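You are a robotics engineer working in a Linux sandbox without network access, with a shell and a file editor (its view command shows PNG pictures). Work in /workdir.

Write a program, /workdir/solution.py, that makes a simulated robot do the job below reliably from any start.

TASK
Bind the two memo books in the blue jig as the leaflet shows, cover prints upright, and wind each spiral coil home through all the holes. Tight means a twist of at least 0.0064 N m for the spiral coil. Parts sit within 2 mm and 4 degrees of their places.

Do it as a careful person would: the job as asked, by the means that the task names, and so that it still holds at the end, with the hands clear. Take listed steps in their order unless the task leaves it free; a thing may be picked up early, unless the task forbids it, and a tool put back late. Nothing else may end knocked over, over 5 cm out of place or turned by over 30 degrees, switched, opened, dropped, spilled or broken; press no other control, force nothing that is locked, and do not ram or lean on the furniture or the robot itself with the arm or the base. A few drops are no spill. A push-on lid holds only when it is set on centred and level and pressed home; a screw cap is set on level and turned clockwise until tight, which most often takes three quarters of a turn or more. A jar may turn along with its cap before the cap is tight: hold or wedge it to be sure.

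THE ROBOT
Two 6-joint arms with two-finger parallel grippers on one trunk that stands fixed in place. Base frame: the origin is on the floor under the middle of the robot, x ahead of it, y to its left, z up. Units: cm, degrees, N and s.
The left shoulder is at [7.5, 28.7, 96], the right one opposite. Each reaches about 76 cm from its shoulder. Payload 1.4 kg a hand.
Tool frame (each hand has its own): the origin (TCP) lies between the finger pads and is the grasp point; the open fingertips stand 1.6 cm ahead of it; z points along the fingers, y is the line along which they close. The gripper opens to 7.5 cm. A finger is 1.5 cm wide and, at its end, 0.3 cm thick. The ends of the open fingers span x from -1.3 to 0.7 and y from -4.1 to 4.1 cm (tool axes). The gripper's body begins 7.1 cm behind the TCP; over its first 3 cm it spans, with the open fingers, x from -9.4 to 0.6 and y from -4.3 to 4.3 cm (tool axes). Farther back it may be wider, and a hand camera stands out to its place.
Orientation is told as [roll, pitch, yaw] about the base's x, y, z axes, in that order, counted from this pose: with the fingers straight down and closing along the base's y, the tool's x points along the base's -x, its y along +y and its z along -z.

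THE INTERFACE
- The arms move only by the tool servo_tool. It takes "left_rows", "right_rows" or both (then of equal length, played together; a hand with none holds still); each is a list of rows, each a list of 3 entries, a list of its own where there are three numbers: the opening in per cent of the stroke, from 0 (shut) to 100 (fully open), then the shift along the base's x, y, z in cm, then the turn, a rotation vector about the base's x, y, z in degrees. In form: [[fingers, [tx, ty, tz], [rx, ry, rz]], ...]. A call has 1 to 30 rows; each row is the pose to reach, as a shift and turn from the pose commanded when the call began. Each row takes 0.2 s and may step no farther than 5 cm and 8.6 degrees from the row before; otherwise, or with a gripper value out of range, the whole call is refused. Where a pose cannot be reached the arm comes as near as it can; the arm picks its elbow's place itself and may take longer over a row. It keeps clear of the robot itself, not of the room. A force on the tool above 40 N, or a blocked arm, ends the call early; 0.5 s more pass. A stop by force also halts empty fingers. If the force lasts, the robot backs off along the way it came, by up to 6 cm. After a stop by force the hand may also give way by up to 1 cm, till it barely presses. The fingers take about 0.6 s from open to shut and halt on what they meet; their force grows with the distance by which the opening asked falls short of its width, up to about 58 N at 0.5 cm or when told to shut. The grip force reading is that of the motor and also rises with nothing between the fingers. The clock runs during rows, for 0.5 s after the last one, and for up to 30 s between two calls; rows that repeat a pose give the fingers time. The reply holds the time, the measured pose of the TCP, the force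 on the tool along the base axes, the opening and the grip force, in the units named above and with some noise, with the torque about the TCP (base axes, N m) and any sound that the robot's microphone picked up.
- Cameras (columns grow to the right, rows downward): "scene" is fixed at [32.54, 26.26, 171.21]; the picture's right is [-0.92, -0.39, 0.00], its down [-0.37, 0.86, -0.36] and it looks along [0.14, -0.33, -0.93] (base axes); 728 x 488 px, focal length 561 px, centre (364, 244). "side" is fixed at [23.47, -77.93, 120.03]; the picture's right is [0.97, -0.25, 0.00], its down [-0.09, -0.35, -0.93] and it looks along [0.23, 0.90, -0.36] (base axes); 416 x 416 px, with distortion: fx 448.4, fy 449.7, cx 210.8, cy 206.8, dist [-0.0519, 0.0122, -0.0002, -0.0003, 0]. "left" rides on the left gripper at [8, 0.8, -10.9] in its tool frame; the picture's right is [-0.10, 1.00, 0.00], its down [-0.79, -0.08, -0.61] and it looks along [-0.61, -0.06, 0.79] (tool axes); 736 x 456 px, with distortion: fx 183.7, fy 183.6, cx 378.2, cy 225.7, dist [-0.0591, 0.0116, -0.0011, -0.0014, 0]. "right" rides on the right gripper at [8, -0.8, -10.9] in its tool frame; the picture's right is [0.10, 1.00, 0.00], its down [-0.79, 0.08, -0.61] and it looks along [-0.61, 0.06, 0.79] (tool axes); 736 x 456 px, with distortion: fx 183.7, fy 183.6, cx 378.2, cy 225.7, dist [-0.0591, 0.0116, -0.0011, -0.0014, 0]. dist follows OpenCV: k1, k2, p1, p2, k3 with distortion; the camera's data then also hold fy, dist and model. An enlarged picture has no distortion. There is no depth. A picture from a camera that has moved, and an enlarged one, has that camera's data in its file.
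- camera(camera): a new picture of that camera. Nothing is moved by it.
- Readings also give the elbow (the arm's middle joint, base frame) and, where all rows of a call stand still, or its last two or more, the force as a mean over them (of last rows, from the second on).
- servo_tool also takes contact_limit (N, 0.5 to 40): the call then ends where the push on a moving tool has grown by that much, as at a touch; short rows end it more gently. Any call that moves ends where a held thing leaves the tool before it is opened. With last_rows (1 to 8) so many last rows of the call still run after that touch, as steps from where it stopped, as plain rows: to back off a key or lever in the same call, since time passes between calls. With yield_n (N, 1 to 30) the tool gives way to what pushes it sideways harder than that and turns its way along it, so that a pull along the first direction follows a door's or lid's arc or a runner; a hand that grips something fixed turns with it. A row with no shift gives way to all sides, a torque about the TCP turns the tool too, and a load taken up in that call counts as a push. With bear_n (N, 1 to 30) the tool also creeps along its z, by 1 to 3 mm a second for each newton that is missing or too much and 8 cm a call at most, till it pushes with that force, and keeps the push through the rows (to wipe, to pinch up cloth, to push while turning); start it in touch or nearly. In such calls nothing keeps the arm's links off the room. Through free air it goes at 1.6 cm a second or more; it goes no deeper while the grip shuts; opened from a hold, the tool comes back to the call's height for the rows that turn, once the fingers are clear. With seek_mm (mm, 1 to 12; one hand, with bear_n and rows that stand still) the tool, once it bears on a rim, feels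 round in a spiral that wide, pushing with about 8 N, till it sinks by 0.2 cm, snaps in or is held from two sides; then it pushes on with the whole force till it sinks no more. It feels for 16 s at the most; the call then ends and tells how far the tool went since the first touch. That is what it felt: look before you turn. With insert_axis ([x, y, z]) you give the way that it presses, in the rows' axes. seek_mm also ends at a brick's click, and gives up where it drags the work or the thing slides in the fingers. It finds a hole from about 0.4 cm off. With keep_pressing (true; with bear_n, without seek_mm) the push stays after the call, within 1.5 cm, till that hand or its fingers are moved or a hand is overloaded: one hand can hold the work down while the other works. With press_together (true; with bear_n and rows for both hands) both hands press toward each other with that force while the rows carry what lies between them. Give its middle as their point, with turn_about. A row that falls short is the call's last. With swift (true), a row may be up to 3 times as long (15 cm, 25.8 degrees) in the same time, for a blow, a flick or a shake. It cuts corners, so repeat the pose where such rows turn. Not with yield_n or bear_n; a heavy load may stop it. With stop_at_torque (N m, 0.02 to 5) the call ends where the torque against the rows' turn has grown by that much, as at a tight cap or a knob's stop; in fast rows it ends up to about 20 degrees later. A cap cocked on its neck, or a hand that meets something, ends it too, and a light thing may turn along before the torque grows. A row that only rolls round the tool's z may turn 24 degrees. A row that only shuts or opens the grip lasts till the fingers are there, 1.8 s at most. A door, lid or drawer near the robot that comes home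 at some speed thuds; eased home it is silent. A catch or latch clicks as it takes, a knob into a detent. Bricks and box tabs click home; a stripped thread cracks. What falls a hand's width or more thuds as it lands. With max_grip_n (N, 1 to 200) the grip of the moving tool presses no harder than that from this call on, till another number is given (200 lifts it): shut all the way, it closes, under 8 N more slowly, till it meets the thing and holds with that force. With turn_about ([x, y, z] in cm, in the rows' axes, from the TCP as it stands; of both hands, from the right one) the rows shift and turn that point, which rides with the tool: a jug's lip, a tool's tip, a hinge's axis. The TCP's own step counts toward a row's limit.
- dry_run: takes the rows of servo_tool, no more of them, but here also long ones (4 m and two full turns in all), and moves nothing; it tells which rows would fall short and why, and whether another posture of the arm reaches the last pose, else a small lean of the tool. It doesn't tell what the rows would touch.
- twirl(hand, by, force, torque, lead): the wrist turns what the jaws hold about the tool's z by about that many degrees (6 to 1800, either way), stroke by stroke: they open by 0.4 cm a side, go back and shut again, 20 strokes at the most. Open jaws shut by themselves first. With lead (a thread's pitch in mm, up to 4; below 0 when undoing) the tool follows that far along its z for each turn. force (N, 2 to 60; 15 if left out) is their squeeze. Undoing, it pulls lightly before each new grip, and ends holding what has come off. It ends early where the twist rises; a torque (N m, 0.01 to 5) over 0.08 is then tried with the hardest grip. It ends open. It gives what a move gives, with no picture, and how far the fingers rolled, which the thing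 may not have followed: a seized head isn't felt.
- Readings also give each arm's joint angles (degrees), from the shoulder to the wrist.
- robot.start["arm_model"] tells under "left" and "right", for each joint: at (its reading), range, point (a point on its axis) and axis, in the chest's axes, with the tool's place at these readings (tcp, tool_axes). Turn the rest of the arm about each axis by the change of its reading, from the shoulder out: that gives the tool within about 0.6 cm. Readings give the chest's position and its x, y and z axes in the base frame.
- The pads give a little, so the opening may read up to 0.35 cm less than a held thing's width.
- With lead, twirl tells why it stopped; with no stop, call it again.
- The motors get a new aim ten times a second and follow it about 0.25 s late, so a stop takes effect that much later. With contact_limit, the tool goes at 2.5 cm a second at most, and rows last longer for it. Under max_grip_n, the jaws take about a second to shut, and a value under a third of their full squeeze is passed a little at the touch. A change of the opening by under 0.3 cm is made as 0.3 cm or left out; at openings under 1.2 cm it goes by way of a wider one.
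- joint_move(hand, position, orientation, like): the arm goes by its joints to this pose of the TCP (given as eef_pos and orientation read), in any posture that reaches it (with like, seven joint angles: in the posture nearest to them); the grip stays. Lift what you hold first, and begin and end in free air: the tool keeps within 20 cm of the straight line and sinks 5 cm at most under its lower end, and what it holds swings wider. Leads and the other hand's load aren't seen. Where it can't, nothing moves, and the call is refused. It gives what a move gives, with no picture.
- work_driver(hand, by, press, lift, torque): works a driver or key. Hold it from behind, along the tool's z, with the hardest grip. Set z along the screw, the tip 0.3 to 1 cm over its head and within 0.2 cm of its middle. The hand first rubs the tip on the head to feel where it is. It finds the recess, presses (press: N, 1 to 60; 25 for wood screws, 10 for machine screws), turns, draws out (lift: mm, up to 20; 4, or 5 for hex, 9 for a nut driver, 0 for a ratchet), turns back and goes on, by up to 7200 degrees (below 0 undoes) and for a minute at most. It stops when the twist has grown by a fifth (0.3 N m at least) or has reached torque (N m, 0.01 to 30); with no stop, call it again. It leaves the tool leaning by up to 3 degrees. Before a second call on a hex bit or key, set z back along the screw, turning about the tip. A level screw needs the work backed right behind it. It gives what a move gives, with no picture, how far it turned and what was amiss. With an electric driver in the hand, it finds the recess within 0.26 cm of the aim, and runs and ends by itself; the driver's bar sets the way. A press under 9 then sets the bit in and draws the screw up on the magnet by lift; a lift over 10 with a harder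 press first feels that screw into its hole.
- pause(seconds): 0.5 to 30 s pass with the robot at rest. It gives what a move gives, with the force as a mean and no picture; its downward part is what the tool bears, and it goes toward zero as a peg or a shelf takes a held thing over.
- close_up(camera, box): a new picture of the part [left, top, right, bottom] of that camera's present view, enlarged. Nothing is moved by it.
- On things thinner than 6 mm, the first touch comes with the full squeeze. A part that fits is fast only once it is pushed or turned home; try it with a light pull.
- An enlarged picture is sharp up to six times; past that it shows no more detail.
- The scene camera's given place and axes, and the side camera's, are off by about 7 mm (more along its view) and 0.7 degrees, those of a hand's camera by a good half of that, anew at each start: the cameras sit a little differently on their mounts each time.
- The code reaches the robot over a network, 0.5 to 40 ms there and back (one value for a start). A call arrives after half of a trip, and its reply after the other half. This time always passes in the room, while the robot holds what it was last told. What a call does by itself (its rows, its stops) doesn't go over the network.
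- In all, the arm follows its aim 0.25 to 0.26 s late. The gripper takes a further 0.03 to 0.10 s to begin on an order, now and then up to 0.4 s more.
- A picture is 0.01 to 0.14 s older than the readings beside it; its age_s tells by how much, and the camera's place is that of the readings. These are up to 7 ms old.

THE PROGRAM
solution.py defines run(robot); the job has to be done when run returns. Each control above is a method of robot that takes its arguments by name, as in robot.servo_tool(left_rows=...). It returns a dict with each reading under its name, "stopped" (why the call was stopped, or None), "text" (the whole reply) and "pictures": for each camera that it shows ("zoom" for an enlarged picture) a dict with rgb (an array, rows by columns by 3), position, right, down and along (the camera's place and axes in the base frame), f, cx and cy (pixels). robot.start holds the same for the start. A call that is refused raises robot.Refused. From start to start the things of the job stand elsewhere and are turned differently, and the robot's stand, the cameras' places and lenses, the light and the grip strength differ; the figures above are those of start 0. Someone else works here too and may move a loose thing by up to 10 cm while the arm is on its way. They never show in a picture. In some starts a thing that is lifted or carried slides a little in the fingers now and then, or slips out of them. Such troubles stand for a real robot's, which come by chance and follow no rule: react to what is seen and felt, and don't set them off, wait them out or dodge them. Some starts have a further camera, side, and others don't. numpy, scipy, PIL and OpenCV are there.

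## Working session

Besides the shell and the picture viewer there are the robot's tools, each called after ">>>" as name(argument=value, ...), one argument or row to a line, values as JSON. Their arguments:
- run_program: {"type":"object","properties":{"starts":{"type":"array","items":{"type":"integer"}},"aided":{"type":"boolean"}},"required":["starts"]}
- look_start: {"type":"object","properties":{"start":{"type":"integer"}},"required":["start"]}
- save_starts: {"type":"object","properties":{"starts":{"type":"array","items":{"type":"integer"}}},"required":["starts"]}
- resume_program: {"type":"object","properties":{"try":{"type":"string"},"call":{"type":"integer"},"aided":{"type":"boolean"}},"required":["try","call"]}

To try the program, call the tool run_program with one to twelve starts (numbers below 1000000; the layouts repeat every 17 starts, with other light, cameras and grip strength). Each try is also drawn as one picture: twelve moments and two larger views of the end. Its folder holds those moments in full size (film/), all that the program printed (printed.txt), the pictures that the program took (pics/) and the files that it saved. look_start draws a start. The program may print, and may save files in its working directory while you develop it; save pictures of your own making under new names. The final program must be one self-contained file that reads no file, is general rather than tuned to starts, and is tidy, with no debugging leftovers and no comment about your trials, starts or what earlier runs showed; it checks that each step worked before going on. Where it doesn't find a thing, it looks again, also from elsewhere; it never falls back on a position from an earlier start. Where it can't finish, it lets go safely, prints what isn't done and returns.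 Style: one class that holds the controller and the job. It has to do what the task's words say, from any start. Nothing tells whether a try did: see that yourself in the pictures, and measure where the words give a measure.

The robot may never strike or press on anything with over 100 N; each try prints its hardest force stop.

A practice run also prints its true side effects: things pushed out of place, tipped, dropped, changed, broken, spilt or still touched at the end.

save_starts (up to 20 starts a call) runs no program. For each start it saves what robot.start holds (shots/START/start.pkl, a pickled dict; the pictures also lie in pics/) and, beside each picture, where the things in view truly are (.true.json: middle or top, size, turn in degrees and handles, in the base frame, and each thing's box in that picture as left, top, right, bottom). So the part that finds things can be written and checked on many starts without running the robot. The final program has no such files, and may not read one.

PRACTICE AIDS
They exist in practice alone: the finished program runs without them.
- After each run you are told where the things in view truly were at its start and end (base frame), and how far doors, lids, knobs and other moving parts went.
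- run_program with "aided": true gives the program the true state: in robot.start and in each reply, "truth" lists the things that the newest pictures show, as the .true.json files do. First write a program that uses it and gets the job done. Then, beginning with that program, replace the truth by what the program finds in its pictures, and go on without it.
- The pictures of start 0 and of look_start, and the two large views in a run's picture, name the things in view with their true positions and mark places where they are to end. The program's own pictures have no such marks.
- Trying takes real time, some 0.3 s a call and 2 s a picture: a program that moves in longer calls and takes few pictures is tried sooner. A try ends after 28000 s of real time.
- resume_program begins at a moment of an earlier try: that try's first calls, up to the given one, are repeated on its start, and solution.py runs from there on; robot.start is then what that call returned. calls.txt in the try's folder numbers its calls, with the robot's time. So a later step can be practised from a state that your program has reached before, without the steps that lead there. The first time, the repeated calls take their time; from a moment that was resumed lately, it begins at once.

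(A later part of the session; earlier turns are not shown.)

```bash
cd /workdir; sed -n 1,420p tools/base.py
```

```text
from types import SimpleNamespace as Record

import cv2
import numpy as np
from scipy.spatial import ConvexHull
from scipy.spatial.transform import Rotation

X, Y, Z = np.eye(3)


# ---------------------------------------------------------------- poses

def turn(vector):
    """Rotation matrix of a rotation vector in degrees."""
    return cv2.Rodrigues(np.radians(np.asarray(vector, float)))[0]


def turn_vector(matrix):
    return Rotation.from_matrix(matrix[:3, :3]).as_rotvec(degrees=True)


def pose(point=(0, 0, 0), axes=np.eye(3)):
    T = np.eye(4)
    T[:3, :3], T[:3, 3] = axes, point
    return T


def nudge(x):
    """Pose of a shift x[:3] and a turn x[3:6]."""
    return pose(x[:3], turn(x[3:6]))


def gap(A, B):
    """The nudge that takes pose A to pose B, in A's axes."""
    D = inverse(A) @ B
    return np.r_[D[:3, 3], turn_vector(D)]


def inverse(T):
    return pose(-T[:3, 3] @ T[:3, :3], T[:3, :3].T)


def carry(T, points):
    return np.asarray(points, float) @ T[:3, :3].T + T[:3, 3]


def unit(v):
    return v / np.maximum(np.linalg.norm(v, axis=-1, keepdims=True), 1e-9)


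def cheapest(options, penalty):
    """Of options (cost, *details), the one whose cost and penalty add up to the least."""
    best = (np.inf,)
    for cost, *details in sorted(options, key=lambda option: option[0]):
        if cost < best[0]:
            best = min(best, (cost + penalty(*details), *details), key=lambda option: option[0])
    return best


def slopes(function, x, step=0.01):
    """Value and Jacobian of a function."""
    value = function(x)
    return value, np.stack([(function(x + step * e) - value) / step for e in np.eye(len(x))], -1)


# ---------------------------------------------------------------- solids

def box(xs, ys, zs):
    return np.array([(x, y, z) for x in xs for y in ys for z in zs], float)


def within(planes, points, margin=0.0):
    return np.any([(points @ p[:, :3].T + p[:, 3] < margin).all(1) for p in planes], 0)


def solid(parts, spacing=0.3):
    """A union of convex parts [(corners, tint)], with points along its sharp edges."""
    planes, rows = [], []
    for corners, tint in parts:
        corners = np.asarray(corners, float)
        faces = np.unique(ConvexHull(corners).equations.round(6), axis=0)
        planes.append(faces)
        on = np.abs(corners @ faces[:, :3].T + faces[:, 3]) < 1e-3
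        for i, j in zip(*np.triu_indices(len(corners), 1)):
            both = faces[on[i] & on[j], :3]
            if len(both) == 2:
                run = corners[j] - corners[i]
                count = max(1, round(np.linalg.norm(run) / spacing))
                rows += [(corners[i] + run * (k + 0.5) / count, unit(run), both[0], both[1], tint)
                         for k in range(count)]
    point, along, one, other, tint = map(np.array, zip(*rows))
    keep = np.ones(len(point), bool)
    for a, b in ((one, other), (other, one)):
        beyond = point + 0.03 * unit(b - a * (a * b).sum(1, keepdims=True))
        keep &= ~within(planes, beyond - 0.005 * a) | within(planes, beyond + 0.01 * a)
    return Record(planes=planes, tints=[t for _, t in parts], corners=np.vstack([c for c, _ in parts]), wire=0,
                  point=point[keep], along=along[keep], one=one[keep], other=other[keep], tint=tint[keep])


def first_hit(body, eye, points, margin=0.0):
    """For rays from eye through points: how far (1 is at the point) the body is met, and in which tint."""
    rays = points - eye
    best, tint = np.full(len(points), np.inf), np.full(len(points), -1)
    for faces, own in zip(body.planes, body.tints):
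        rate = rays @ faces[:, :3].T
        at = (margin - faces[:, :3] @ eye - faces[:, 3]) / np.where(rate == 0, 1e-9, rate)
        enter = np.where(rate < 0, at, 0).max(1).clip(0)
        hit = (enter < np.where(rate >= 0, at, np.inf).min(1)) & (enter < best)
        best[hit], tint[hit] = enter[hit], own
    return best, tint


# ---------------------------------------------------------------- pictures

ANY, TABLE, BLUE, WOOD, YELLOW, RED, NEUTRAL, DARK = range(-1, 7)


def view_of(picture):
    u, _, v = np.linalg.svd(np.array([picture["right"], picture["down"], picture["along"]]).T)
    soft = cv2.GaussianBlur(picture["rgb"].astype(np.float32) + 6, (0, 0), 0.8)
    return Record(rgb=picture["rgb"], place=pose(picture["position"], u @ v), dist=picture.get("dist"),
                  f=np.array([picture["f"], picture.get("fy", picture["f"])]),
                  centre=np.array([picture["cx"], picture["cy"]]) - 0.5,
                  size=np.array(picture["rgb"].shape[1::-1]), soft=soft, log=np.log(soft),
                  grain=np.median(np.linalg.norm(soft[::4, 2:] - soft[::4, :-2], axis=2)))


def project(view, points):
    """Pixels of points given in the camera's axes."""
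    x = points[..., :2] / np.maximum(points[..., 2:], 0.3)
    if view.dist is not None:
        k1, k2, p1, p2, _ = view.dist
        a, b = x[..., 0], x[..., 1]
        r = a * a + b * b
        g = 1 + k1 * r + k2 * r * r
        x = np.stack([a * g + 2 * p1 * a * b + p2 * (r + 2 * a * a),
                      b * g + p1 * (r + 2 * b * b) + 2 * p2 * a * b], -1)
    return x * view.f + view.centre


def read(image, pixels):
    pixels = pixels.astype(np.float32)
    return cv2.remap(image, pixels[..., 0], pixels[..., 1], cv2.INTER_LINEAR, borderMode=cv2.BORDER_REPLICATE)


def chroma(log):
    return log[..., [0, 2]] - log[..., [1]]


def table_chroma(view, points):
    """The table's colour in a picture, from points (in the camera's axes) that mostly lie on it."""
    pixel = project(view, points)
    pixel = pixel[(points[:, 2] > 2) & (pixel > 0).all(1) & (pixel < view.size).all(1)]
    c = chroma(read(view.log, pixel[None])[0])
    c = c[c.sum(1) < np.median(c.sum(1))]
    return np.median(c, 0)


def likeness(c, tint):
    """How well colours c (red and blue against the table's) suit a tint, 0 to 1."""
    a, b = c[..., 0], c[..., 1]
    x = {TABLE: 0.17 - np.hypot(a, b), BLUE: np.minimum(b - a - 0.33, -a - 0.08),
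         WOOD: np.minimum(np.minimum(a - 0.15, a - b - 0.22), 0.1 - b), YELLOW: np.minimum(-0.2 - b, 0.34 - a),
         RED: np.minimum(a - 0.5, b - 0.1), NEUTRAL: np.minimum(0.3 - np.abs(a - b), a + b - 0.12)}[tint]
    return 1 / (1 + np.exp(np.clip(-x / 0.04, -30, 30)))


def edge_points(view, body, place, others, limit):
    """The edge points of a body (place: its pose in the camera) that show, with the tints beside them."""
    eye = inverse(place)[:3, 3]
    ray = eye - body.point
    faces = 1 if body.wire else sum((normal * ray).sum(1) > 0 for normal in (body.one, body.other))
    facing = faces > 0 if len(body.planes) > 1 else faces == 1
    seen = carry(place, body.point)
    pixel = project(view, seen)
    pick = np.flatnonzero(facing & (seen[:, 2] > 2) & (pixel > 3).all(1) & (pixel < view.size - 4).all(1))
    pick = pick[first_hit(body, eye, body.point[pick], -0.01)[0] > 1]
    for other, at, margin in others:
        pick = pick[first_hit(other, inverse(at)[:3, 3], carry(inverse(at), seen[pick]), margin)[0] > 1]
    if len(pick) > limit:
        pick = pick[np.linspace(0, len(pick) - 1, limit).astype(int)]
    point = body.point[pick]
    out = unit(np.cross(body.along[pick], ray[pick]))
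    run = unit(project(view, carry(place, point + 0.01 * body.along[pick])) - pixel[pick])
    normal = run[:, ::-1] * [-1, 1]
    out *= np.sign(((project(view, carry(place, point + 0.01 * out)) - pixel[pick]) * normal).sum(1))[:, None]
    if body.wire:
        flank = np.arange(len(pick)) % 2 * 2 - 1
        point = point + body.wire * out * flank[:, None]
        return point, project(view, carry(place, point)), normal * flank[:, None], [0 * flank + DARK, 0 * flank + ANY]
    sides = []
    for sign in (-1, 1):
        beside = point + sign * out * 3 * seen[pick, 2:] / view.f[0]
        depth, tint = first_hit(body, eye, beside)
        for other, at, _ in others:
            d, t = first_hit(other, inverse(at)[:3, 3], carry(inverse(at) @ place, beside))
            depth, tint = np.minimum(d, depth), np.where(d < depth, t, tint)
        sides.append(tint)
    return point, pixel[pick], normal, sides


def edge_peaks(view, pixel, normal, sides, reach, count=6):
    """The likeliest edges across each point: their offsets in pixels and their weights."""
    steps = np.arange(-reach - 4, reach + 5.0)
    line = pixel[:, None] + steps[:, None] * normal[:, None]
    run = (normal[:, ::-1] * [-1, 1])[:, None]
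    shade = sum(read(view.soft, line + k * run) for k in (-3, -1.5, 0, 1.5, 3)) / 5
    change, hue, colour = shade[:, 2:] - shade[:, :-2], unit(shade[:, 1:-1]), np.log(shade)
    rise = np.linalg.norm(2 * change - hue * (change * hue).sum(2, keepdims=True), axis=2)      # hue counts twice
    before, here, after = rise[:, 2:-4], rise[:, 3:-3], rise[:, 4:-2]
    strength = (here - 2 * view.grain) / (here + 0.08 * shade[:, 4:-4].mean(2))
    weight = ((here >= after) & (here > before)) * strength.clip(0)
    c, brighter = chroma(colour) - view.table, (colour[:, 7:-1] - colour[:, 1:-7]).mean(2)
    for side, sign, near, far in ((sides[0], 1, c[:, 1:-7], c[:, 7:-1]), (sides[1], -1, c[:, 7:-1], c[:, 1:-7])):
        weight[side == DARK] *= sign * brighter[side == DARK] > 0
        for tint in set(side) - {ANY, DARK}:
            rows = side == tint
            weight[rows] *= 0.1 + 0.9 * likeness(near[rows], tint)
            rows &= sides[0] != sides[1]
            if tint != NEUTRAL:
                weight[rows] *= 1 - 0.8 * likeness(far[rows], tint)
    offset = steps[4:-4] + np.clip(0.5 * (before - after) / np.minimum(before - 2 * here + after, -1e-6), -0.5, 0.5)
    best = np.argsort(-weight, 1)[:, :count]
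    return np.take_along_axis(offset, best, 1), np.take_along_axis(weight, best, 1)


def reach_of_colour(view, place, starts, way):
    """How far the colour of a flat face goes on from these points of it."""
    steps = np.arange(0, 3, 0.02)
    colour = read(view.log, project(view, carry(place, starts[:, None] + steps[:, None] * way)))
    change = np.median(np.linalg.norm(colour - np.median(colour[:, :10], (0, 1)), axis=2), 0)
    return steps[np.argmax(change > 0.45 * change.max())]


def settle(sights, x0, cov, tries=60, limit=450):
    """Find the unknowns x (prior x0, cov) with which the bodies' edges lie on those in the pictures.

    A sight is (view, body, function from x to the body's pose in the camera, other bodies that may hide it).
    Gives x, the information gained on it, and the share of the edges that were found."""
    random = np.random.default_rng(0)
    prior, x, spread = np.linalg.inv(cov), np.array(x0, float), cov
    gained, share = 0 * prior, 0.0
    for stage in range(4):
        found = []
        for view, body, place, others in sights:
            point, pixel, normal, sides = edge_points(view, body, place(x), others(x), limit)
            if len(point) >= 5:
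                J = slopes(lambda v: (project(view, carry(place(v), point)) * normal).sum(1), x)[1]
                reach = int(np.clip(2.5 * np.percentile(np.sqrt(((J @ spread) * J).sum(1)), 80), 5, 110))
                found.append((J, *edge_peaks(view, pixel, normal, sides, reach), np.full(len(J), reach)))
        if not found:
            return np.array(x0, float), 0 * prior, 0.0
        J, offset, weight, reach = (np.concatenate(part).astype(np.float32) for part in zip(*found))
        step = random.multivariate_normal(0 * x, spread, tries if reach.max() > 6 else 1)
        step[0] = 0
        for width in np.geomspace(max(reach.mean() / 4, 1.5), 0.9, 12):
            miss = offset - (step @ J.T).astype(np.float32)[..., None]
            pull = weight * np.exp(-0.5 * (miss / width) ** 2)
            total = pull.sum(2)
            trust = 0.3 / width ** 2 / (total + 0.15)
            gained = np.einsum("kn,ni,nj->kij", total * trust, J, J, optimize=True)
            away = x + step - x0
            score = 0.3 * np.log(total + 0.15).sum(1) - 0.5 * ((away @ prior) * away).sum(1)
            step += np.linalg.solve(gained + prior, (((pull * miss).sum(2) * trust) @ J - away @ prior)[..., None])[..., 0]
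            best = np.argsort(-score)[:max(1, int(len(step) * 0.8))]
            step, gained, total = step[best], gained[best], total[best]
        x, gained, share = x + step[0], gained[0], float((total[0] > 0.15).mean())
        spread = np.linalg.inv(prior + gained / (300, 30, 3, 1)[stage])
    return x, gained, share


# ---------------------------------------------------------------- the things of the job

LEAN = 15.0
SHEET = (12.7, 7.6)


def station(k):
    """A trough of the jig: x into its back wall, y from its end stop to the holes, z up the wall."""
    return pose((-0.43, -14.35 + 15.5 * k, 1.55), turn(Y * LEAN))


def jig_parts():
    parts = [(box((-3.95, 3.95), (-15.85, 15.85), (0.02, 0.75)), NEUTRAL)]
    for k in (0, 1):
        low = lambda x: (x * np.sin(np.radians(LEAN)) - 0.8) / np.cos(np.radians(LEAN))
        local = [box((0, 0.82), (-0.82, 11.24), (0, 4.97)),
                 [(x, y, z) for x in (-1.87, 0.82) for y in (-0.82, 13.97) for z in (0, low(x))],
                 [(x, y, z) for y in (-0.82, 11.24)
                  for x, z in ((-1.24, 0), (-1.87, 0), (-1.87, 1.28), (-1.64, 1.28), (-1.24, 0.64))],
                 [(x, y, z) for x in (0, -1.24)
                  for y, z in ((-0.82, 0), (0, 0), (0, 2.27), (-0.41, 2.97), (-0.82, 2.97))],
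                 [(x, y, z) for y in (1.77, 8.8) for x, z in ((0.82, low(0.82)), (0.82, 4.12), (3.14, low(3.14)))]]
        parts += [(carry(station(k), corners), BLUE) for corners in local]
    return parts


THICK = (0.2, 0.4, 0.4, 0.2)          # back board, squared block, ruled block, cover


def sheet_tint(side, layer):
    return (NEUTRAL, YELLOW, NEUTRAL, RED if side == "left" else DARK)[layer]


def sheet_part(side, layer, T=np.eye(4)):
    """A sheet: x toward its back, y toward its holes, z up from the middle of its lower edge."""
    t = THICK[layer] / 2
    return carry(T, box((-t, t), (-6.35, 6.35), (0, 7.6))), sheet_tint(side, layer)


def slot(layer):
    return pose((5.4 - 3.6 * layer, 0, 0.6))


def rack_parts(side, taken):
    return [(box((-6.9, 6.9), (-5, 5), (0.02, 2.6)), WOOD)] + [sheet_part(side, k, slot(k)) for k in range(taken, 4)]


def post(radius, low, high):
    angles = np.arange(8) * np.pi / 4
    return np.array([(radius * np.cos(a), radius * np.sin(a), z) for a in angles for z in (low, high)])


def board_parts():
    return [(box((-2.5, 2.5), (-7, 7), (0.02, 1.2)), WOOD)]


PITCH, COIL_RADIUS, WIRE_LENGTH = 0.847, 0.8, 9.64
MOUTH = (0.44, 6.36, 7.6)             # where a coil's axis meets the top of a book, in the cover's axes


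def helix(heights):
    angle = 2 * np.pi * np.asarray(heights) / PITCH
    return np.stack([COIL_RADIUS * np.cos(angle), COIL_RADIUS * np.sin(angle), heights], -1)


def coil(foot=0.0):
    """A spiral coil that begins at some height of a fixed screw line."""
    heights = foot + np.arange(0.4, WIRE_LENGTH - 0.4, PITCH / 40)
    return Record(planes=[], tints=[], corners=post(0.9, foot, foot + 9.8), wire=0.08, foot=foot, point=helix(heights),
                  along=unit(helix(heights + 0.001) - helix(heights)))


def wire_evidence(view, place, heights, others):
    """For heights along a coil's screw line: 1 where the picture shows wire, -1 where it shows none."""
    core = carry(place, helix(heights))
    pixel = project(view, core)
    across = unit(project(view, carry(place, helix(heights + 0.001))) - pixel)[:, ::-1] * [-1, 1]
    light = view.log.mean(2)
    shade = [read(light, (pixel + k * across * view.f[0] / core[:, 2:])[None])[0] for k in (-0.17, -0.04, 0, 0.04, 0.17)]
    middle = np.min(shade[1:4], 0)
    ridge = np.minimum(shade[0], shade[4]) - middle
    shown = (core[:, 2] > 2) & (pixel > 3).all(1) & (pixel < view.size - 4).all(1)
    for other, at, margin in others:
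        shown &= first_hit(other, inverse(at)[:3, 3], carry(inverse(at), core), margin)[0] > 1
    wire = shown & (ridge > 0.25)
    if wire.sum() < 20:
        return 0 * heights
    bright = np.clip((middle - np.percentile(middle[wire], 80) - 0.3) / 0.25, 0, 1)
    return shown * (np.clip((ridge - 0.1) / 0.2, 0, 1) * (1 - bright) - bright * (ridge < 0.25))


def finger_parts(opening, rows=3):
    cuts = [(1.6, (-0.78, 0.49), 0.3), (-1.42, (-2.83, 0.73), 0.63), (-3.5, (-4.24, 0.86), 1.42), (-7.1, (-6.7, 1), 3.0)]
    return [([(x, s * (opening / 2 + y), z) for z, xs, w in cuts[k:k + 2] for x in xs for y in (0, w)], NEUTRAL)
            for s in (-1, 1) for k in range(rows)]


def hand_parts(opening):
    return finger_parts(opening) + [(box((-9.4, 0.8), (-4.5, 4.5), (-10, -6.9)), NEUTRAL),
                                    (box((-8.5, -0.5), (-4, 4), (-26, -10)), NEUTRAL)]


def seek(view, camera, body, level, xs, ys, yaws, covers=(), count=3):
    """The places on the table (x, y, yaw) where a picture's colours suit a body best, with their scores."""
    colour = chroma(cv2.GaussianBlur(view.log, (0, 0), 1)) - view.table
    tints = sorted({TABLE, *body.tints})
    maps = np.dstack([likeness(colour, min(tint, NEUTRAL)) for tint in tints]).astype(np.float32)
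    hidden = np.zeros(maps.shape[:2], np.uint8)
    for corners in covers:
        cv2.fillConvexPoly(hidden, cv2.convexHull(project(view, corners).clip(-3000, 3000).astype(np.int32)), 1)
    maps[hidden > 0] = 0.3
    random = np.random.default_rng(0)
    low, high = body.corners.min(0), body.corners.max(0)
    probes = random.uniform(low - [1.5, 1.5, 0], high + [1.5, 1.5, 0], (260, 3))
    grid = np.stack(np.meshgrid(np.arange(*xs, 0.8), np.arange(*ys, 0.8), level), -1).reshape(-1, 3)
    cells = np.unique(grid // 12, axis=0, return_inverse=True)[1].ravel()
    C, found = inverse(camera), []
    for yaw in yaws:
        R = turn(Z * yaw)
        for cell in range(cells.max() + 1):
            spots = grid[cells == cell]
            tint = first_hit(body, (camera[:3, 3] - spots.mean(0)) @ R, probes)[1].clip(TABLE)
            weight = np.array([0.3 if t >= NEUTRAL else 1 for t in tint]) / np.sqrt(np.bincount(tint)[tint] + 10)
            pixels = project(view, carry(C, spots)[:, None] + probes @ R.T @ C[:3, :3].T).astype(np.float32)
            seen = cv2.remap(maps, pixels[..., 0], pixels[..., 1], cv2.INTER_NEAREST, borderValue=[0.25] * 4)
            score = seen[:, np.arange(len(tint)), np.searchsorted(tints, tint)] @ weight / weight.sum()
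            found.append((score.max(), *spots[score.argmax(), :2], yaw))
    best = []
    for row in sorted(found, reverse=True):
        if len(best) < count and all(np.hypot(row[1] - b[1], row[2] - b[2]) > 2.5 or abs(row[3] - b[3]) > 15 for b in best):
            best.append(row)
    return best


# ---------------------------------------------------------------- arms

def chain_of(start, side):
    model, used = start["arm_model"][side], [0, 1, 3, 4, 5, 6]
    chest = pose(start["chest position"], np.array(start["chest axes"]).T)
    u, _, v = np.linalg.svd(chest[:3, :3] @ np.array(model["tool_axes"]).T)
    return Record(used=used, at=np.array(model["at"])[used], limits=np.array(model["range"])[used].T,
                  points=carry(chest, model["point"])[used], tool=pose(carry(chest, model["tcp"]), u @ v),
                  axes=unit(np.array(model["axis"])[used] @ chest[:3, :3].T))


def forward(chain, q):
    """The tool's pose, and each joint's point and axis."""
    T, points, axes = np.eye(4), [], []
    for point, axis, angle in zip(chain.points, chain.axes, q - chain.at):
```

```bash
cd /workdir; sed -n 420,440p tools/base.py; sed -n 1,400p tools/bind.py
```

```text
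    for point, axis, angle in zip(chain.points, chain.axes, q - chain.at):
        points.append(T[:3, :3] @ point + T[:3, 3])
        axes.append(T[:3, :3] @ axis)
        R = turn(axis * angle)
        T = T @ pose(point - R @ point, R)
    return T @ chain.tool, np.array(points), np.array(axes)


def solve(chain, goal, q, margin=0.0, rounds=40):
    """The joint angles near q that bring the tool to a pose, and by how much they miss it."""
    for _ in range(rounds):
        T, points, axes = forward(chain, q)
        miss = np.r_[goal[:3, 3] - T[:3, 3], 15 * np.radians(turn_vector(goal[:3, :3] @ T[:3, :3].T))]
        if np.linalg.norm(miss) < 2e-3:
            break
        J = np.c_[np.cross(axes, T[:3, 3] - points), 15 * axes].T
        step = np.degrees(np.linalg.solve(J.T @ J + 0.5 * np.eye(6), J.T @ miss))
        q = np.clip(q + step * min(1, 17 / np.abs(step).max()), chain.limits[0] + margin, chain.limits[1] - margin)
    return q, np.linalg.norm(miss)
from base import *

SIDES = ("left", "right")
TABLE_TOP = 74.0
OUTWARD = {"left": 1, "right": -1}
OTHER = {"left": "right", "right": "left"}
DOWN = np.diag([-1.0, 1, -1])
DEAD_BAND = np.array([0.32, 0.03, 0.78, 0.77, 0.68, 0.6])    # degrees; the shoulder's is per cm of the hand's reach
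SAG = np.array([0, -0.16, -0.2, 0, 0, 0])
WANDER = 0.45
SHEET_NAMES = ("back board", "squared block", "ruled block", "cover")
HOME = 7.1
LENS = np.array([8, 0, -10.9])


def leaning(heading, pitch):
    """Tool axes with the fingers turned from straight down toward a heading."""
    return turn(Z * heading) @ turn(-Y * pitch) @ DOWN


def viewpoint(point, target, below=14, heading=None):
    """The pose at a point from which a hand's camera sees a target, so many degrees clear of the fingers."""
    way, pitch = target - point, 0
    heading = np.degrees(np.arctan2(way[1], way[0])) if heading is None else heading
    for _ in range(4):
        ray = (target - carry(pose(point, leaning(heading, pitch)), LENS)) @ turn(Z * heading)
        pitch = np.degrees(np.arctan2(ray[0], -ray[2])) + below - 33
    return pose(point, leaning(heading, pitch))


def blend(A, B, count):
    step = gap(A, B)
    return [A @ nudge(step * (k + 1) / count) for k in range(count)]


def shifted(T, shift):
    return pose(shift) @ T


class Binder:
    def __init__(self, robot):
        self.robot, self.now = robot, dict(robot.start)
        self.arms, self.things, self.slots = {}, {}, {}
        self.x, self.cov = np.zeros(0), np.zeros((0, 0))
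        self.laid = dict.fromkeys(SIDES, 0)
        self.pegged, self.doubted = [-4, 4], set()
        for side in SIDES:
            lens = view_of(robot.start["pictures"][side])
            self.arms[side] = Record(chain=chain_of(robot.start, side), way=np.zeros(6), stuck=np.zeros(6), opening=7.5, lens=lens,
                                     mount=inverse(self.reading(side)) @ lens.place, table=None)
            self.arms[side].seen = self.arms[side].aim = self.joints(side)
            self.unknown(side, [2] * 5 + [4] + [WANDER] * 6 + [0.4] * 3)
            self.unknown(side + " mount", [0.3] * 6)

    # ------------------------------------------------------------ what is believed

    def unknown(self, name, spread):
        if name not in self.slots:
            self.slots[name] = slice(len(self.x), len(self.x) + len(spread))
            self.x, self.cov = np.pad(self.x, (0, len(spread))), np.pad(self.cov, (0, len(spread)))
        s = self.slots[name]
        self.x[s] = self.cov[s] = self.cov[:, s] = 0
        self.loosen(name, spread)

    def loosen(self, name, spread):
        self.cov[self.slots[name], self.slots[name]] += np.diag(np.square(spread))

    def expect(self, name, body, place, spread, holder=None, **notes):
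        self.things[name] = Record(body=body, place=place, holder=holder, **notes)
        self.unknown(name, spread)

    def where(self, name, x=None):
        x = self.x if x is None else x
        thing = self.things[name]
        place = thing.place @ nudge(x[self.slots[name]])
        if thing.holder is None:
            return place
        return (self.tool if thing.holder in SIDES else self.where)(thing.holder, x) @ place

    def reading(self, side):
        angles = Rotation.from_euler("xyz", self.now[side + "_orientation"], degrees=True)
        return pose(self.now[side + "_eef_pos"], angles.as_matrix() @ DOWN)

    def joints(self, side):
        chain = self.arms[side].chain
        key = (*self.now[side + "_eef_pos"], *self.now[side + "_orientation"])
        if getattr(chain, "key", None) != key:
            chain.key, chain.q = key, solve(chain, self.reading(side), np.array(self.now[side + "_joint angles"])[chain.used], -3)[0]
        return chain.q

    def kept(self, side, q):
        """How much of the arm's local error, as last seen, still holds at q."""
        return np.exp(-np.sum((q - self.arms[side].seen) ** 2) / 55 ** 2)

    def true_chain(self, side, q, x=None):
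        chain, e = self.arms[side].chain, (self.x if x is None else x)[self.slots[side]]
        return Record(at=chain.at - e[:6] - self.kept(side, q) * e[6:12], points=chain.points + e[12:],
                      tool=shifted(chain.tool, e[12:]), axes=chain.axes, limits=chain.limits)

    def tool(self, side, x=None, q=None):
        q = self.joints(side) if q is None else q
        return forward(self.true_chain(side, q, x), q)[0]

    def camera(self, side, x=None):
        x = self.x if x is None else x
        return self.tool(side, x) @ self.arms[side].mount @ nudge(x[self.slots[side + " mount"]])

    def age(self, side):
        arm, q = self.arms[side], self.joints(side)
        if np.abs(q - arm.seen).max() > 0.15:
            kept, s = self.kept(side, q), slice(self.slots[side].start + 6, self.slots[side].start + 12)
            self.x[s] *= kept
            self.cov[s] *= kept
            self.cov[:, s] *= kept
            self.cov[s, s] += np.eye(6) * (WANDER ** 2 * (1 - kept ** 2) + 0.06 ** 2)
            arm.seen = q

    # ------------------------------------------------------------ seeing

    def call(self, name, **arguments):
        reply = getattr(self.robot, name)(**arguments)
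        self.now.update(reply)
        return reply

    def picture(self, side, points=None, border=2.0):
        """A picture by a hand's camera, enlarged to these points of the room if any are given."""
        arm = self.arms[side]
        if points is None:
            view = view_of(self.call("camera", camera=side)["pictures"][side])
        else:
            seen = carry(inverse(self.camera(side)), points)
            seen = seen[seen[:, 2] > np.maximum(2, 0.4 * np.abs(seen[:, :2]).max(1))]
            if not len(seen):
                return self.picture(side)
            pixels, rim = project(arm.lens, seen), border * arm.lens.f / seen[:, 2:]
            low = np.clip((pixels - rim).min(0), 0, arm.lens.size - 60)
            high = np.clip((pixels + rim).max(0), low + 60, arm.lens.size)
            view = view_of(self.call("close_up", camera=side, box=[*map(float, low), *map(float, high)])["pictures"]["zoom"])
        if arm.table is None:
            ground = np.array([(x, y, TABLE_TOP) for x in np.arange(32, 56, 0.7) for y in np.arange(-20, 30, 0.7)])
            arm.table = table_chroma(view, carry(inverse(view.place), ground))
        view.table, view.side = arm.table, side
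        T = view.place @ inverse(arm.mount)
        self.now[side + "_eef_pos"] = T[:3, 3]
        self.now[side + "_orientation"] = Rotation.from_matrix(T[:3, :3] @ DOWN).as_euler("xyz", degrees=True)
        for each in SIDES:
            self.age(each)
        return view

    def trough(self, side, x=None):
        return self.where("jig", x) @ station(1 if side == "left" else 0)

    def seat(self, side, layer):
        return self.trough(side) @ pose((-sum(THICK[:layer]) - THICK[layer] / 2, 6.4, 0))

    def scenery(self, without=()):
        """The bodies on the table and the hands, with their poses."""
        found = {name: (thing.body, self.where(name)) for name, thing in self.things.items()}
        for side in SIDES:
            found[side + " hand"] = (solid(hand_parts(self.now[side + "_opening"]), 99), self.tool(side))
            if self.laid[side]:
                stack = box((-sum(THICK[:self.laid[side]]), 0), (0, 12.75), (0, 7.6))
                found[side + " sheet"] = (solid([(stack, sheet_tint(side, self.laid[side] - 1))], 99), self.trough(side))
        return [item for name, item in found.items() if name not in without]

    def weigh(self, view, body, place, others, least=0.3, near=None):
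        """Fit a body to a picture, starting from its believed pose, and take the result into the belief."""
        def seen(x):
            return inverse(self.camera(view.side, x)) @ place(x)
        T0, C = seen(self.x), inverse(self.camera(view.side))
        pivot = pose(body.point.mean(0) * (1 - (body.wire > 0) * (X + Y)))
        H = slopes(lambda x: gap(T0 @ pivot, seen(x) @ pivot), self.x)[1]
        rough = np.diag(np.square([0.015] * 3 + [0.1] * 3))
        spread = H @ self.cov @ H.T + rough
        search = 1.5 * spread + 4 * rough
        if near is not None:
            search = np.linalg.inv(np.linalg.inv(search) + np.diag(1 / np.square(near)))
        self.search = search
        hiding = [(other, C @ at, 0.25) for other, at in others]
        v, G, share = settle([(view, body, lambda v: T0 @ pivot @ nudge(v) @ inverse(pivot), lambda v: hiding)], np.zeros(6), search)
        pull = (G + np.linalg.inv(search)) @ v
        mix = np.linalg.inv(np.eye(6) + G @ spread)
        surprise = float(v @ np.linalg.solve(spread + 4 * rough, v))
        good = share >= least and surprise < 60
        self.note_fit(view, body, T0, T0 @ pivot @ nudge(v) @ inverse(pivot), hiding, v, G, share, surprise, good)
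        if good:
            gain = self.cov @ H.T @ mix
            self.x = self.x + gain @ pull
            self.cov = self.cov - gain @ G @ H @ self.cov
            self.cov = (self.cov + self.cov.T) / 2
        return good

    def note_fit(self, *a):
        pass

    def spot(self, view, name, **options):
        return self.weigh(view, self.things[name].body, lambda x: self.where(name, x), self.scenery([name]), **options)

    def look(self, side, *names, border=2.5, **options):
        """Measure these things with a hand's camera; tells whether all of them were found."""
        points = np.vstack([carry(self.where(name), self.things[name].body.point[::5]) for name in names])
        view = self.picture(side, points, border)
        return all([self.spot(view, name, **options) for name in names])

    def look_at_fingers(self, side):
        fingers = solid(finger_parts(self.now[side + "_opening"], 2), 0.12)
        keep = (fingers.point[:, 2] > -3.2) & (np.abs(fingers.along[:, 2]) + (fingers.point[:, 2] > 1.5) > 0.3)
        for name in ("point", "along", "one", "other", "tint"):
            setattr(fingers, name, getattr(fingers, name)[keep])
        view = self.picture(side, carry(self.tool(side), fingers.point), 1.2)
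        return self.weigh(view, fingers, lambda x: self.tool(side, x), [])

    def discover(self, view, name, parts, xs, ys, yaws):
        """Search a picture for a thing on the table, and measure it."""
        camera, body, before = self.camera(view.side), solid(parts), self.things.pop(name, None)
        level = self.where("jig")[2, 3] if "jig" in self.things else TABLE_TOP
        hand = inverse(camera) @ self.tool(view.side)
        covers = [carry(hand, corners) for corners, _ in finger_parts(self.now[view.side + "_opening"])]
        covers += [carry(inverse(camera) @ self.where(known), thing.body.corners)
                   for known, thing in self.things.items() if known not in self.doubted]
        for score, x, y, yaw in seek(view, camera, body, level, xs, ys, yaws, covers):
            self.note("seek", name, score, x, y, yaw)
            if score > 0.42:
                self.expect(name, body, pose((x, y, level), turn(Z * yaw)), [3, 3, 0.15, 0.1, 0.1, 2 if name == "jig" else 8])
                if self.look(view.side, name, border=2, least=0.35, near=[1, 1, 1, 4, 4, 6]):
                    return True
                del self.things[name]
        if before:
            self.expect(name, before.body, before.place, [0] * 6)
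        return False

    # ------------------------------------------------------------ moving

    def angles(self, side, goal, q=None, margin=2.0):
        """The joint readings at which the tool truly has a pose, and by how much they miss it."""
        q = self.joints(side) if q is None else q
        for _ in range(2):
            q, miss = solve(self.true_chain(side, q), goal, q, margin)
        return q, miss

    def drive(self, side, path, slack=False, **options):
        """Play joint angles as rows, with each joint led by its dead band; with slack, the others rest."""
        arm, first = self.arms[side], self.joints(side)
        aims, turned = [arm.aim], first
        for q in path:
            moved = np.abs(q - turned) > (0.01 if slack else 0.2)
            arm.way = np.where(moved, np.sign(q - turned), 0 if slack else arm.way)
            T, points, _ = forward(arm.chain, q)
            band = DEAD_BAND * [1, np.hypot(*(carry(T, -11 * Z) - points[1])[:2]), 1, 1, 1, 1]
            band += slack * 0.17 * np.clip(arm.stuck * arm.way, 0, 4)
            turned, aim = np.where(moved, q, turned), q + SAG + arm.way * band
            step = gap(forward(arm.chain, aims[-1])[0], forward(arm.chain, aim)[0])
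            count = int(1 + max(np.linalg.norm(step[:3]) / 4.2, np.linalg.norm(step[3:]) / 7.5))
            aims += list(np.linspace(aims[-1], aim, count + 1)[1:])
        aims += aims[-1:] * 2
        for k in range(0, len(aims) - 1, 30):
            origin, *part = [forward(arm.chain, aim)[0] for aim in aims[k:k + 31]]
            rows = [[arm.opening / 0.075, (T[:3, 3] - origin[:3, 3]).tolist(),
                     turn_vector(T[:3, :3] @ origin[:3, :3].T).tolist()] for T in part]
            stopped = self.call("servo_tool", **{side + "_rows": rows}, **options)["stopped"]
            if stopped:
                arm.aim, arm.way = self.joints(side) + SAG, np.zeros(6)
                raise RuntimeError("the %s arm was stopped: %s" % (side, stopped))
        short = (self.joints(side) - first) * arm.way < 0.3 * np.abs(path[-1] - first)
        arm.aim, arm.stuck = aims[-1], slack * short * arm.way * (1 + np.maximum(0, arm.stuck * arm.way))

    def grip(self, side, opening, force=200):
        self.arms[side].opening = opening
        rows = [[opening / 0.075, [0, 0, 0], [0, 0, 0]]] * 2
        self.call("servo_tool", **{side + "_rows": rows}, max_grip_n=force)
        return self.now[side + "_opening"]

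    def trace(self, side, poses, q=None, margin=2.0):
        """Joint angles along a list of poses, and the worst miss."""
        path, worst = [], 0
        for T in poses:
            q, miss = self.angles(side, T, q, margin)
            path.append(q)
            worst = max(worst, miss)
        return path, worst

    def line(self, side, *goals, step=0.8, **options):
        poses = [self.tool(side)]
        for goal in goals:
            way = gap(poses[-1], goal)
            poses += blend(poses[-1], goal, int(1 + max(np.linalg.norm(way[:3]), np.linalg.norm(way[3:]) / 4) / step))
        self.drive(side, self.trace(side, poses[1:])[0], **options)

    def home_in(self, side, goal, point=(0, 0, 0), within=0.15, tries=5):
        """Correct the arm until a point of the tool is where the goal puts it."""
        arm = self.arms[side]
        for _ in range(tries):
            miss = gap(self.tool(side) @ pose(point), goal @ pose(point))
            if np.linalg.norm(miss[:3]) < within and np.linalg.norm(miss[3:]) < 1:
                return True
            q, wanted = self.joints(side), self.angles(side, goal)[0]
            _, points, axes = forward(arm.chain, q)
            lever = np.maximum(8, np.linalg.norm(np.cross(axes, carry(goal, point) - points), axis=1))
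            error = np.abs(np.radians(wanted - q)) * lever
            self.drive(side, [np.where(error >= min(error.max(), within / 2), wanted, q)], slack=True)
        return False

    def obstacles(self, side, without=()):
        """What a hand has to keep clear of: bodies with their poses."""
        found = self.scenery([side + " hand", side + " load", *without])
        found.append((solid([(box((-30, 18), (-60, 60), (60, 93)), ANY)], 99), np.eye(4)))
        if "jig" in self.things:
            room = [box((-60, 40), (-70, 70), (-9, 0)), box((-90, -20), (39.5, 80), (0, 90)),
                    [(x, y, z) for y in (-35, 35) for x, z in ((4.5, 0), (24, 27), (40, 0))]]
            found.append((solid([(corners, ANY) for corners in room], 99), self.where("jig")))
        if "peg board" in self.things and "coils" not in without:
            found += [(solid([(post(0.95, 0, 11), ANY)], 99), self.where("peg board") @ pose(Y * y)) for y in self.pegged]
        return found

    def outline(self, side, opening=None):
        """Points on a hand and what it holds, in the tool's axes."""
        opening = self.now[side + "_opening"] if opening is None else opening
        lens = carry(self.arms[side].mount, box((-1.5, 1.5), (-1.5, 1.5), (-1.5, 1.5)))
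        hand = solid(hand_parts(opening) + [(lens, ANY)], 1.2)
        points = [hand.point, hand.corners, np.linspace((0, 0, -11), LENS, 8)]
        if side + " load" in self.things:
            load = self.things[side + " load"].body
            points.append(carry(inverse(self.tool(side)) @ self.where(side + " load"), load.point[::3]))
        return np.vstack(points)

    @staticmethod
    def room_left(points, poses, obstacles):
        """About the least distance of moving points from the obstacles."""
        points, least = np.vstack([carry(T, points) for T in poses]), np.inf
        for body, place in obstacles:
            local = carry(inverse(place), points)
            least = min([least] + [(local @ p[:, :3].T + p[:, 3]).max(1).min() for p in body.planes])
        return least

    def hardship(self, side, opening, without=()):
        """A function that tells how badly a list of poses lacks room or reach."""
        points, obstacles = self.outline(side, opening), self.obstacles(side, without)
        return lambda poses, room=1.8: (3 * max(0, room - self.room_left(points, poses, obstacles))
                                        + 5 * self.trace(side, poses, self.arms[side].chain.at, 5)[1])

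    def travel(self, side, goal):
        """Go to a pose through free air, over whatever stands in the way."""
        q0, points, obstacles = self.joints(side), self.outline(side), self.obstacles(side)
        q1, miss = self.angles(side, goal, self.arms[side].chain.at)
        if miss > 1:
            raise RuntimeError("a pose is out of the %s arm's reach" % side)
        ends = [self.tool(side), self.tool(side, q=q1)]
        need = min(2.0, self.room_left(points, ends, obstacles) - 0.15)
        best = None
        for up0, up1 in sorted(((a, b) for a in (0, 4, 8, 13) for b in (0, 4, 8, 13)), key=sum):
            stops = [q0] + [self.angles(side, shifted(T, (-0.3 * up, 0, up)), q)[0]
                            for T, q, up in zip(ends, (q0, q1), (up0, up1)) if up] + [q1]
            path = [q for a, b in zip(stops, stops[1:]) for q in np.linspace(a, b, 2 + int(np.linalg.norm(b - a) / 4.5))[1:]]
            room = self.room_left(points, [self.tool(side, q=q) for q in path], obstacles)
            if best is None or room > best[0]:
                best = room, path
            if room >= need:
                break
        self.note("travel", side, "room", best[0], "need", need, up0, up1, "q", q1)
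        if best[0] < min(need, 0.3):
            raise RuntimeError("no free way for the %s arm" % side)
        self.drive(side, best[1])

    def note(self, *a):
        pass

    def waiting_place(self, side):
        if "jig" not in self.things:
            return np.array([35, 13 * OUTWARD[side], TABLE_TOP + 28])
        x, y, z = self.where("jig")[:3, 3]
        return np.array([max(x - 22, 32), y + 16 * OUTWARD[side], z + 27])

    def stand_by(self, side):
        """Wait out of the other hand's way, with a view of the jig."""
        point = self.waiting_place(side)
        target = carry(self.where("jig"), (0, -2 * OUTWARD[side], 4)) if "jig" in self.things else point + (20, 0, -28)
        self.travel(side, viewpoint(point, target))

    # ------------------------------------------------------------ finding things

    def find(self, name, sides, parts, xs, ys, yaws):
        """Search a part of the table for a thing, from one place after another."""
        middle = np.array([np.mean(xs), np.mean(ys), TABLE_TOP])
        for forth, aside, up in ((-2, 0, 0), (3, -5, -4), (-2, 6, 4), (6, 3, 0)):
            for side in sides:
                point = self.waiting_place(side) + (forth, aside * OUTWARD[side], up)
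                self.travel(side, viewpoint(point, middle, heading=0))
                view = self.picture(side)
                if "jig" in self.things:
                    self.spot(view, "jig")
                found = self.discover(view, name, parts, xs, ys, yaws)
                self.stand_by(side)
                if found:
                    return self.doubted.discard(name)
        raise RuntimeError("the %s isn't to be found" % name)

    def find_rack(self, side):
        x, y, _ = self.where("jig")[:3, 3]
        ys = y + np.sort(np.array([4, 40]) * OUTWARD[side])
        self.find(side + " rack", [side], rack_parts(side, self.laid[side]), (x - 31, x + 6), ys, np.arange(-63, 64, 9))
```

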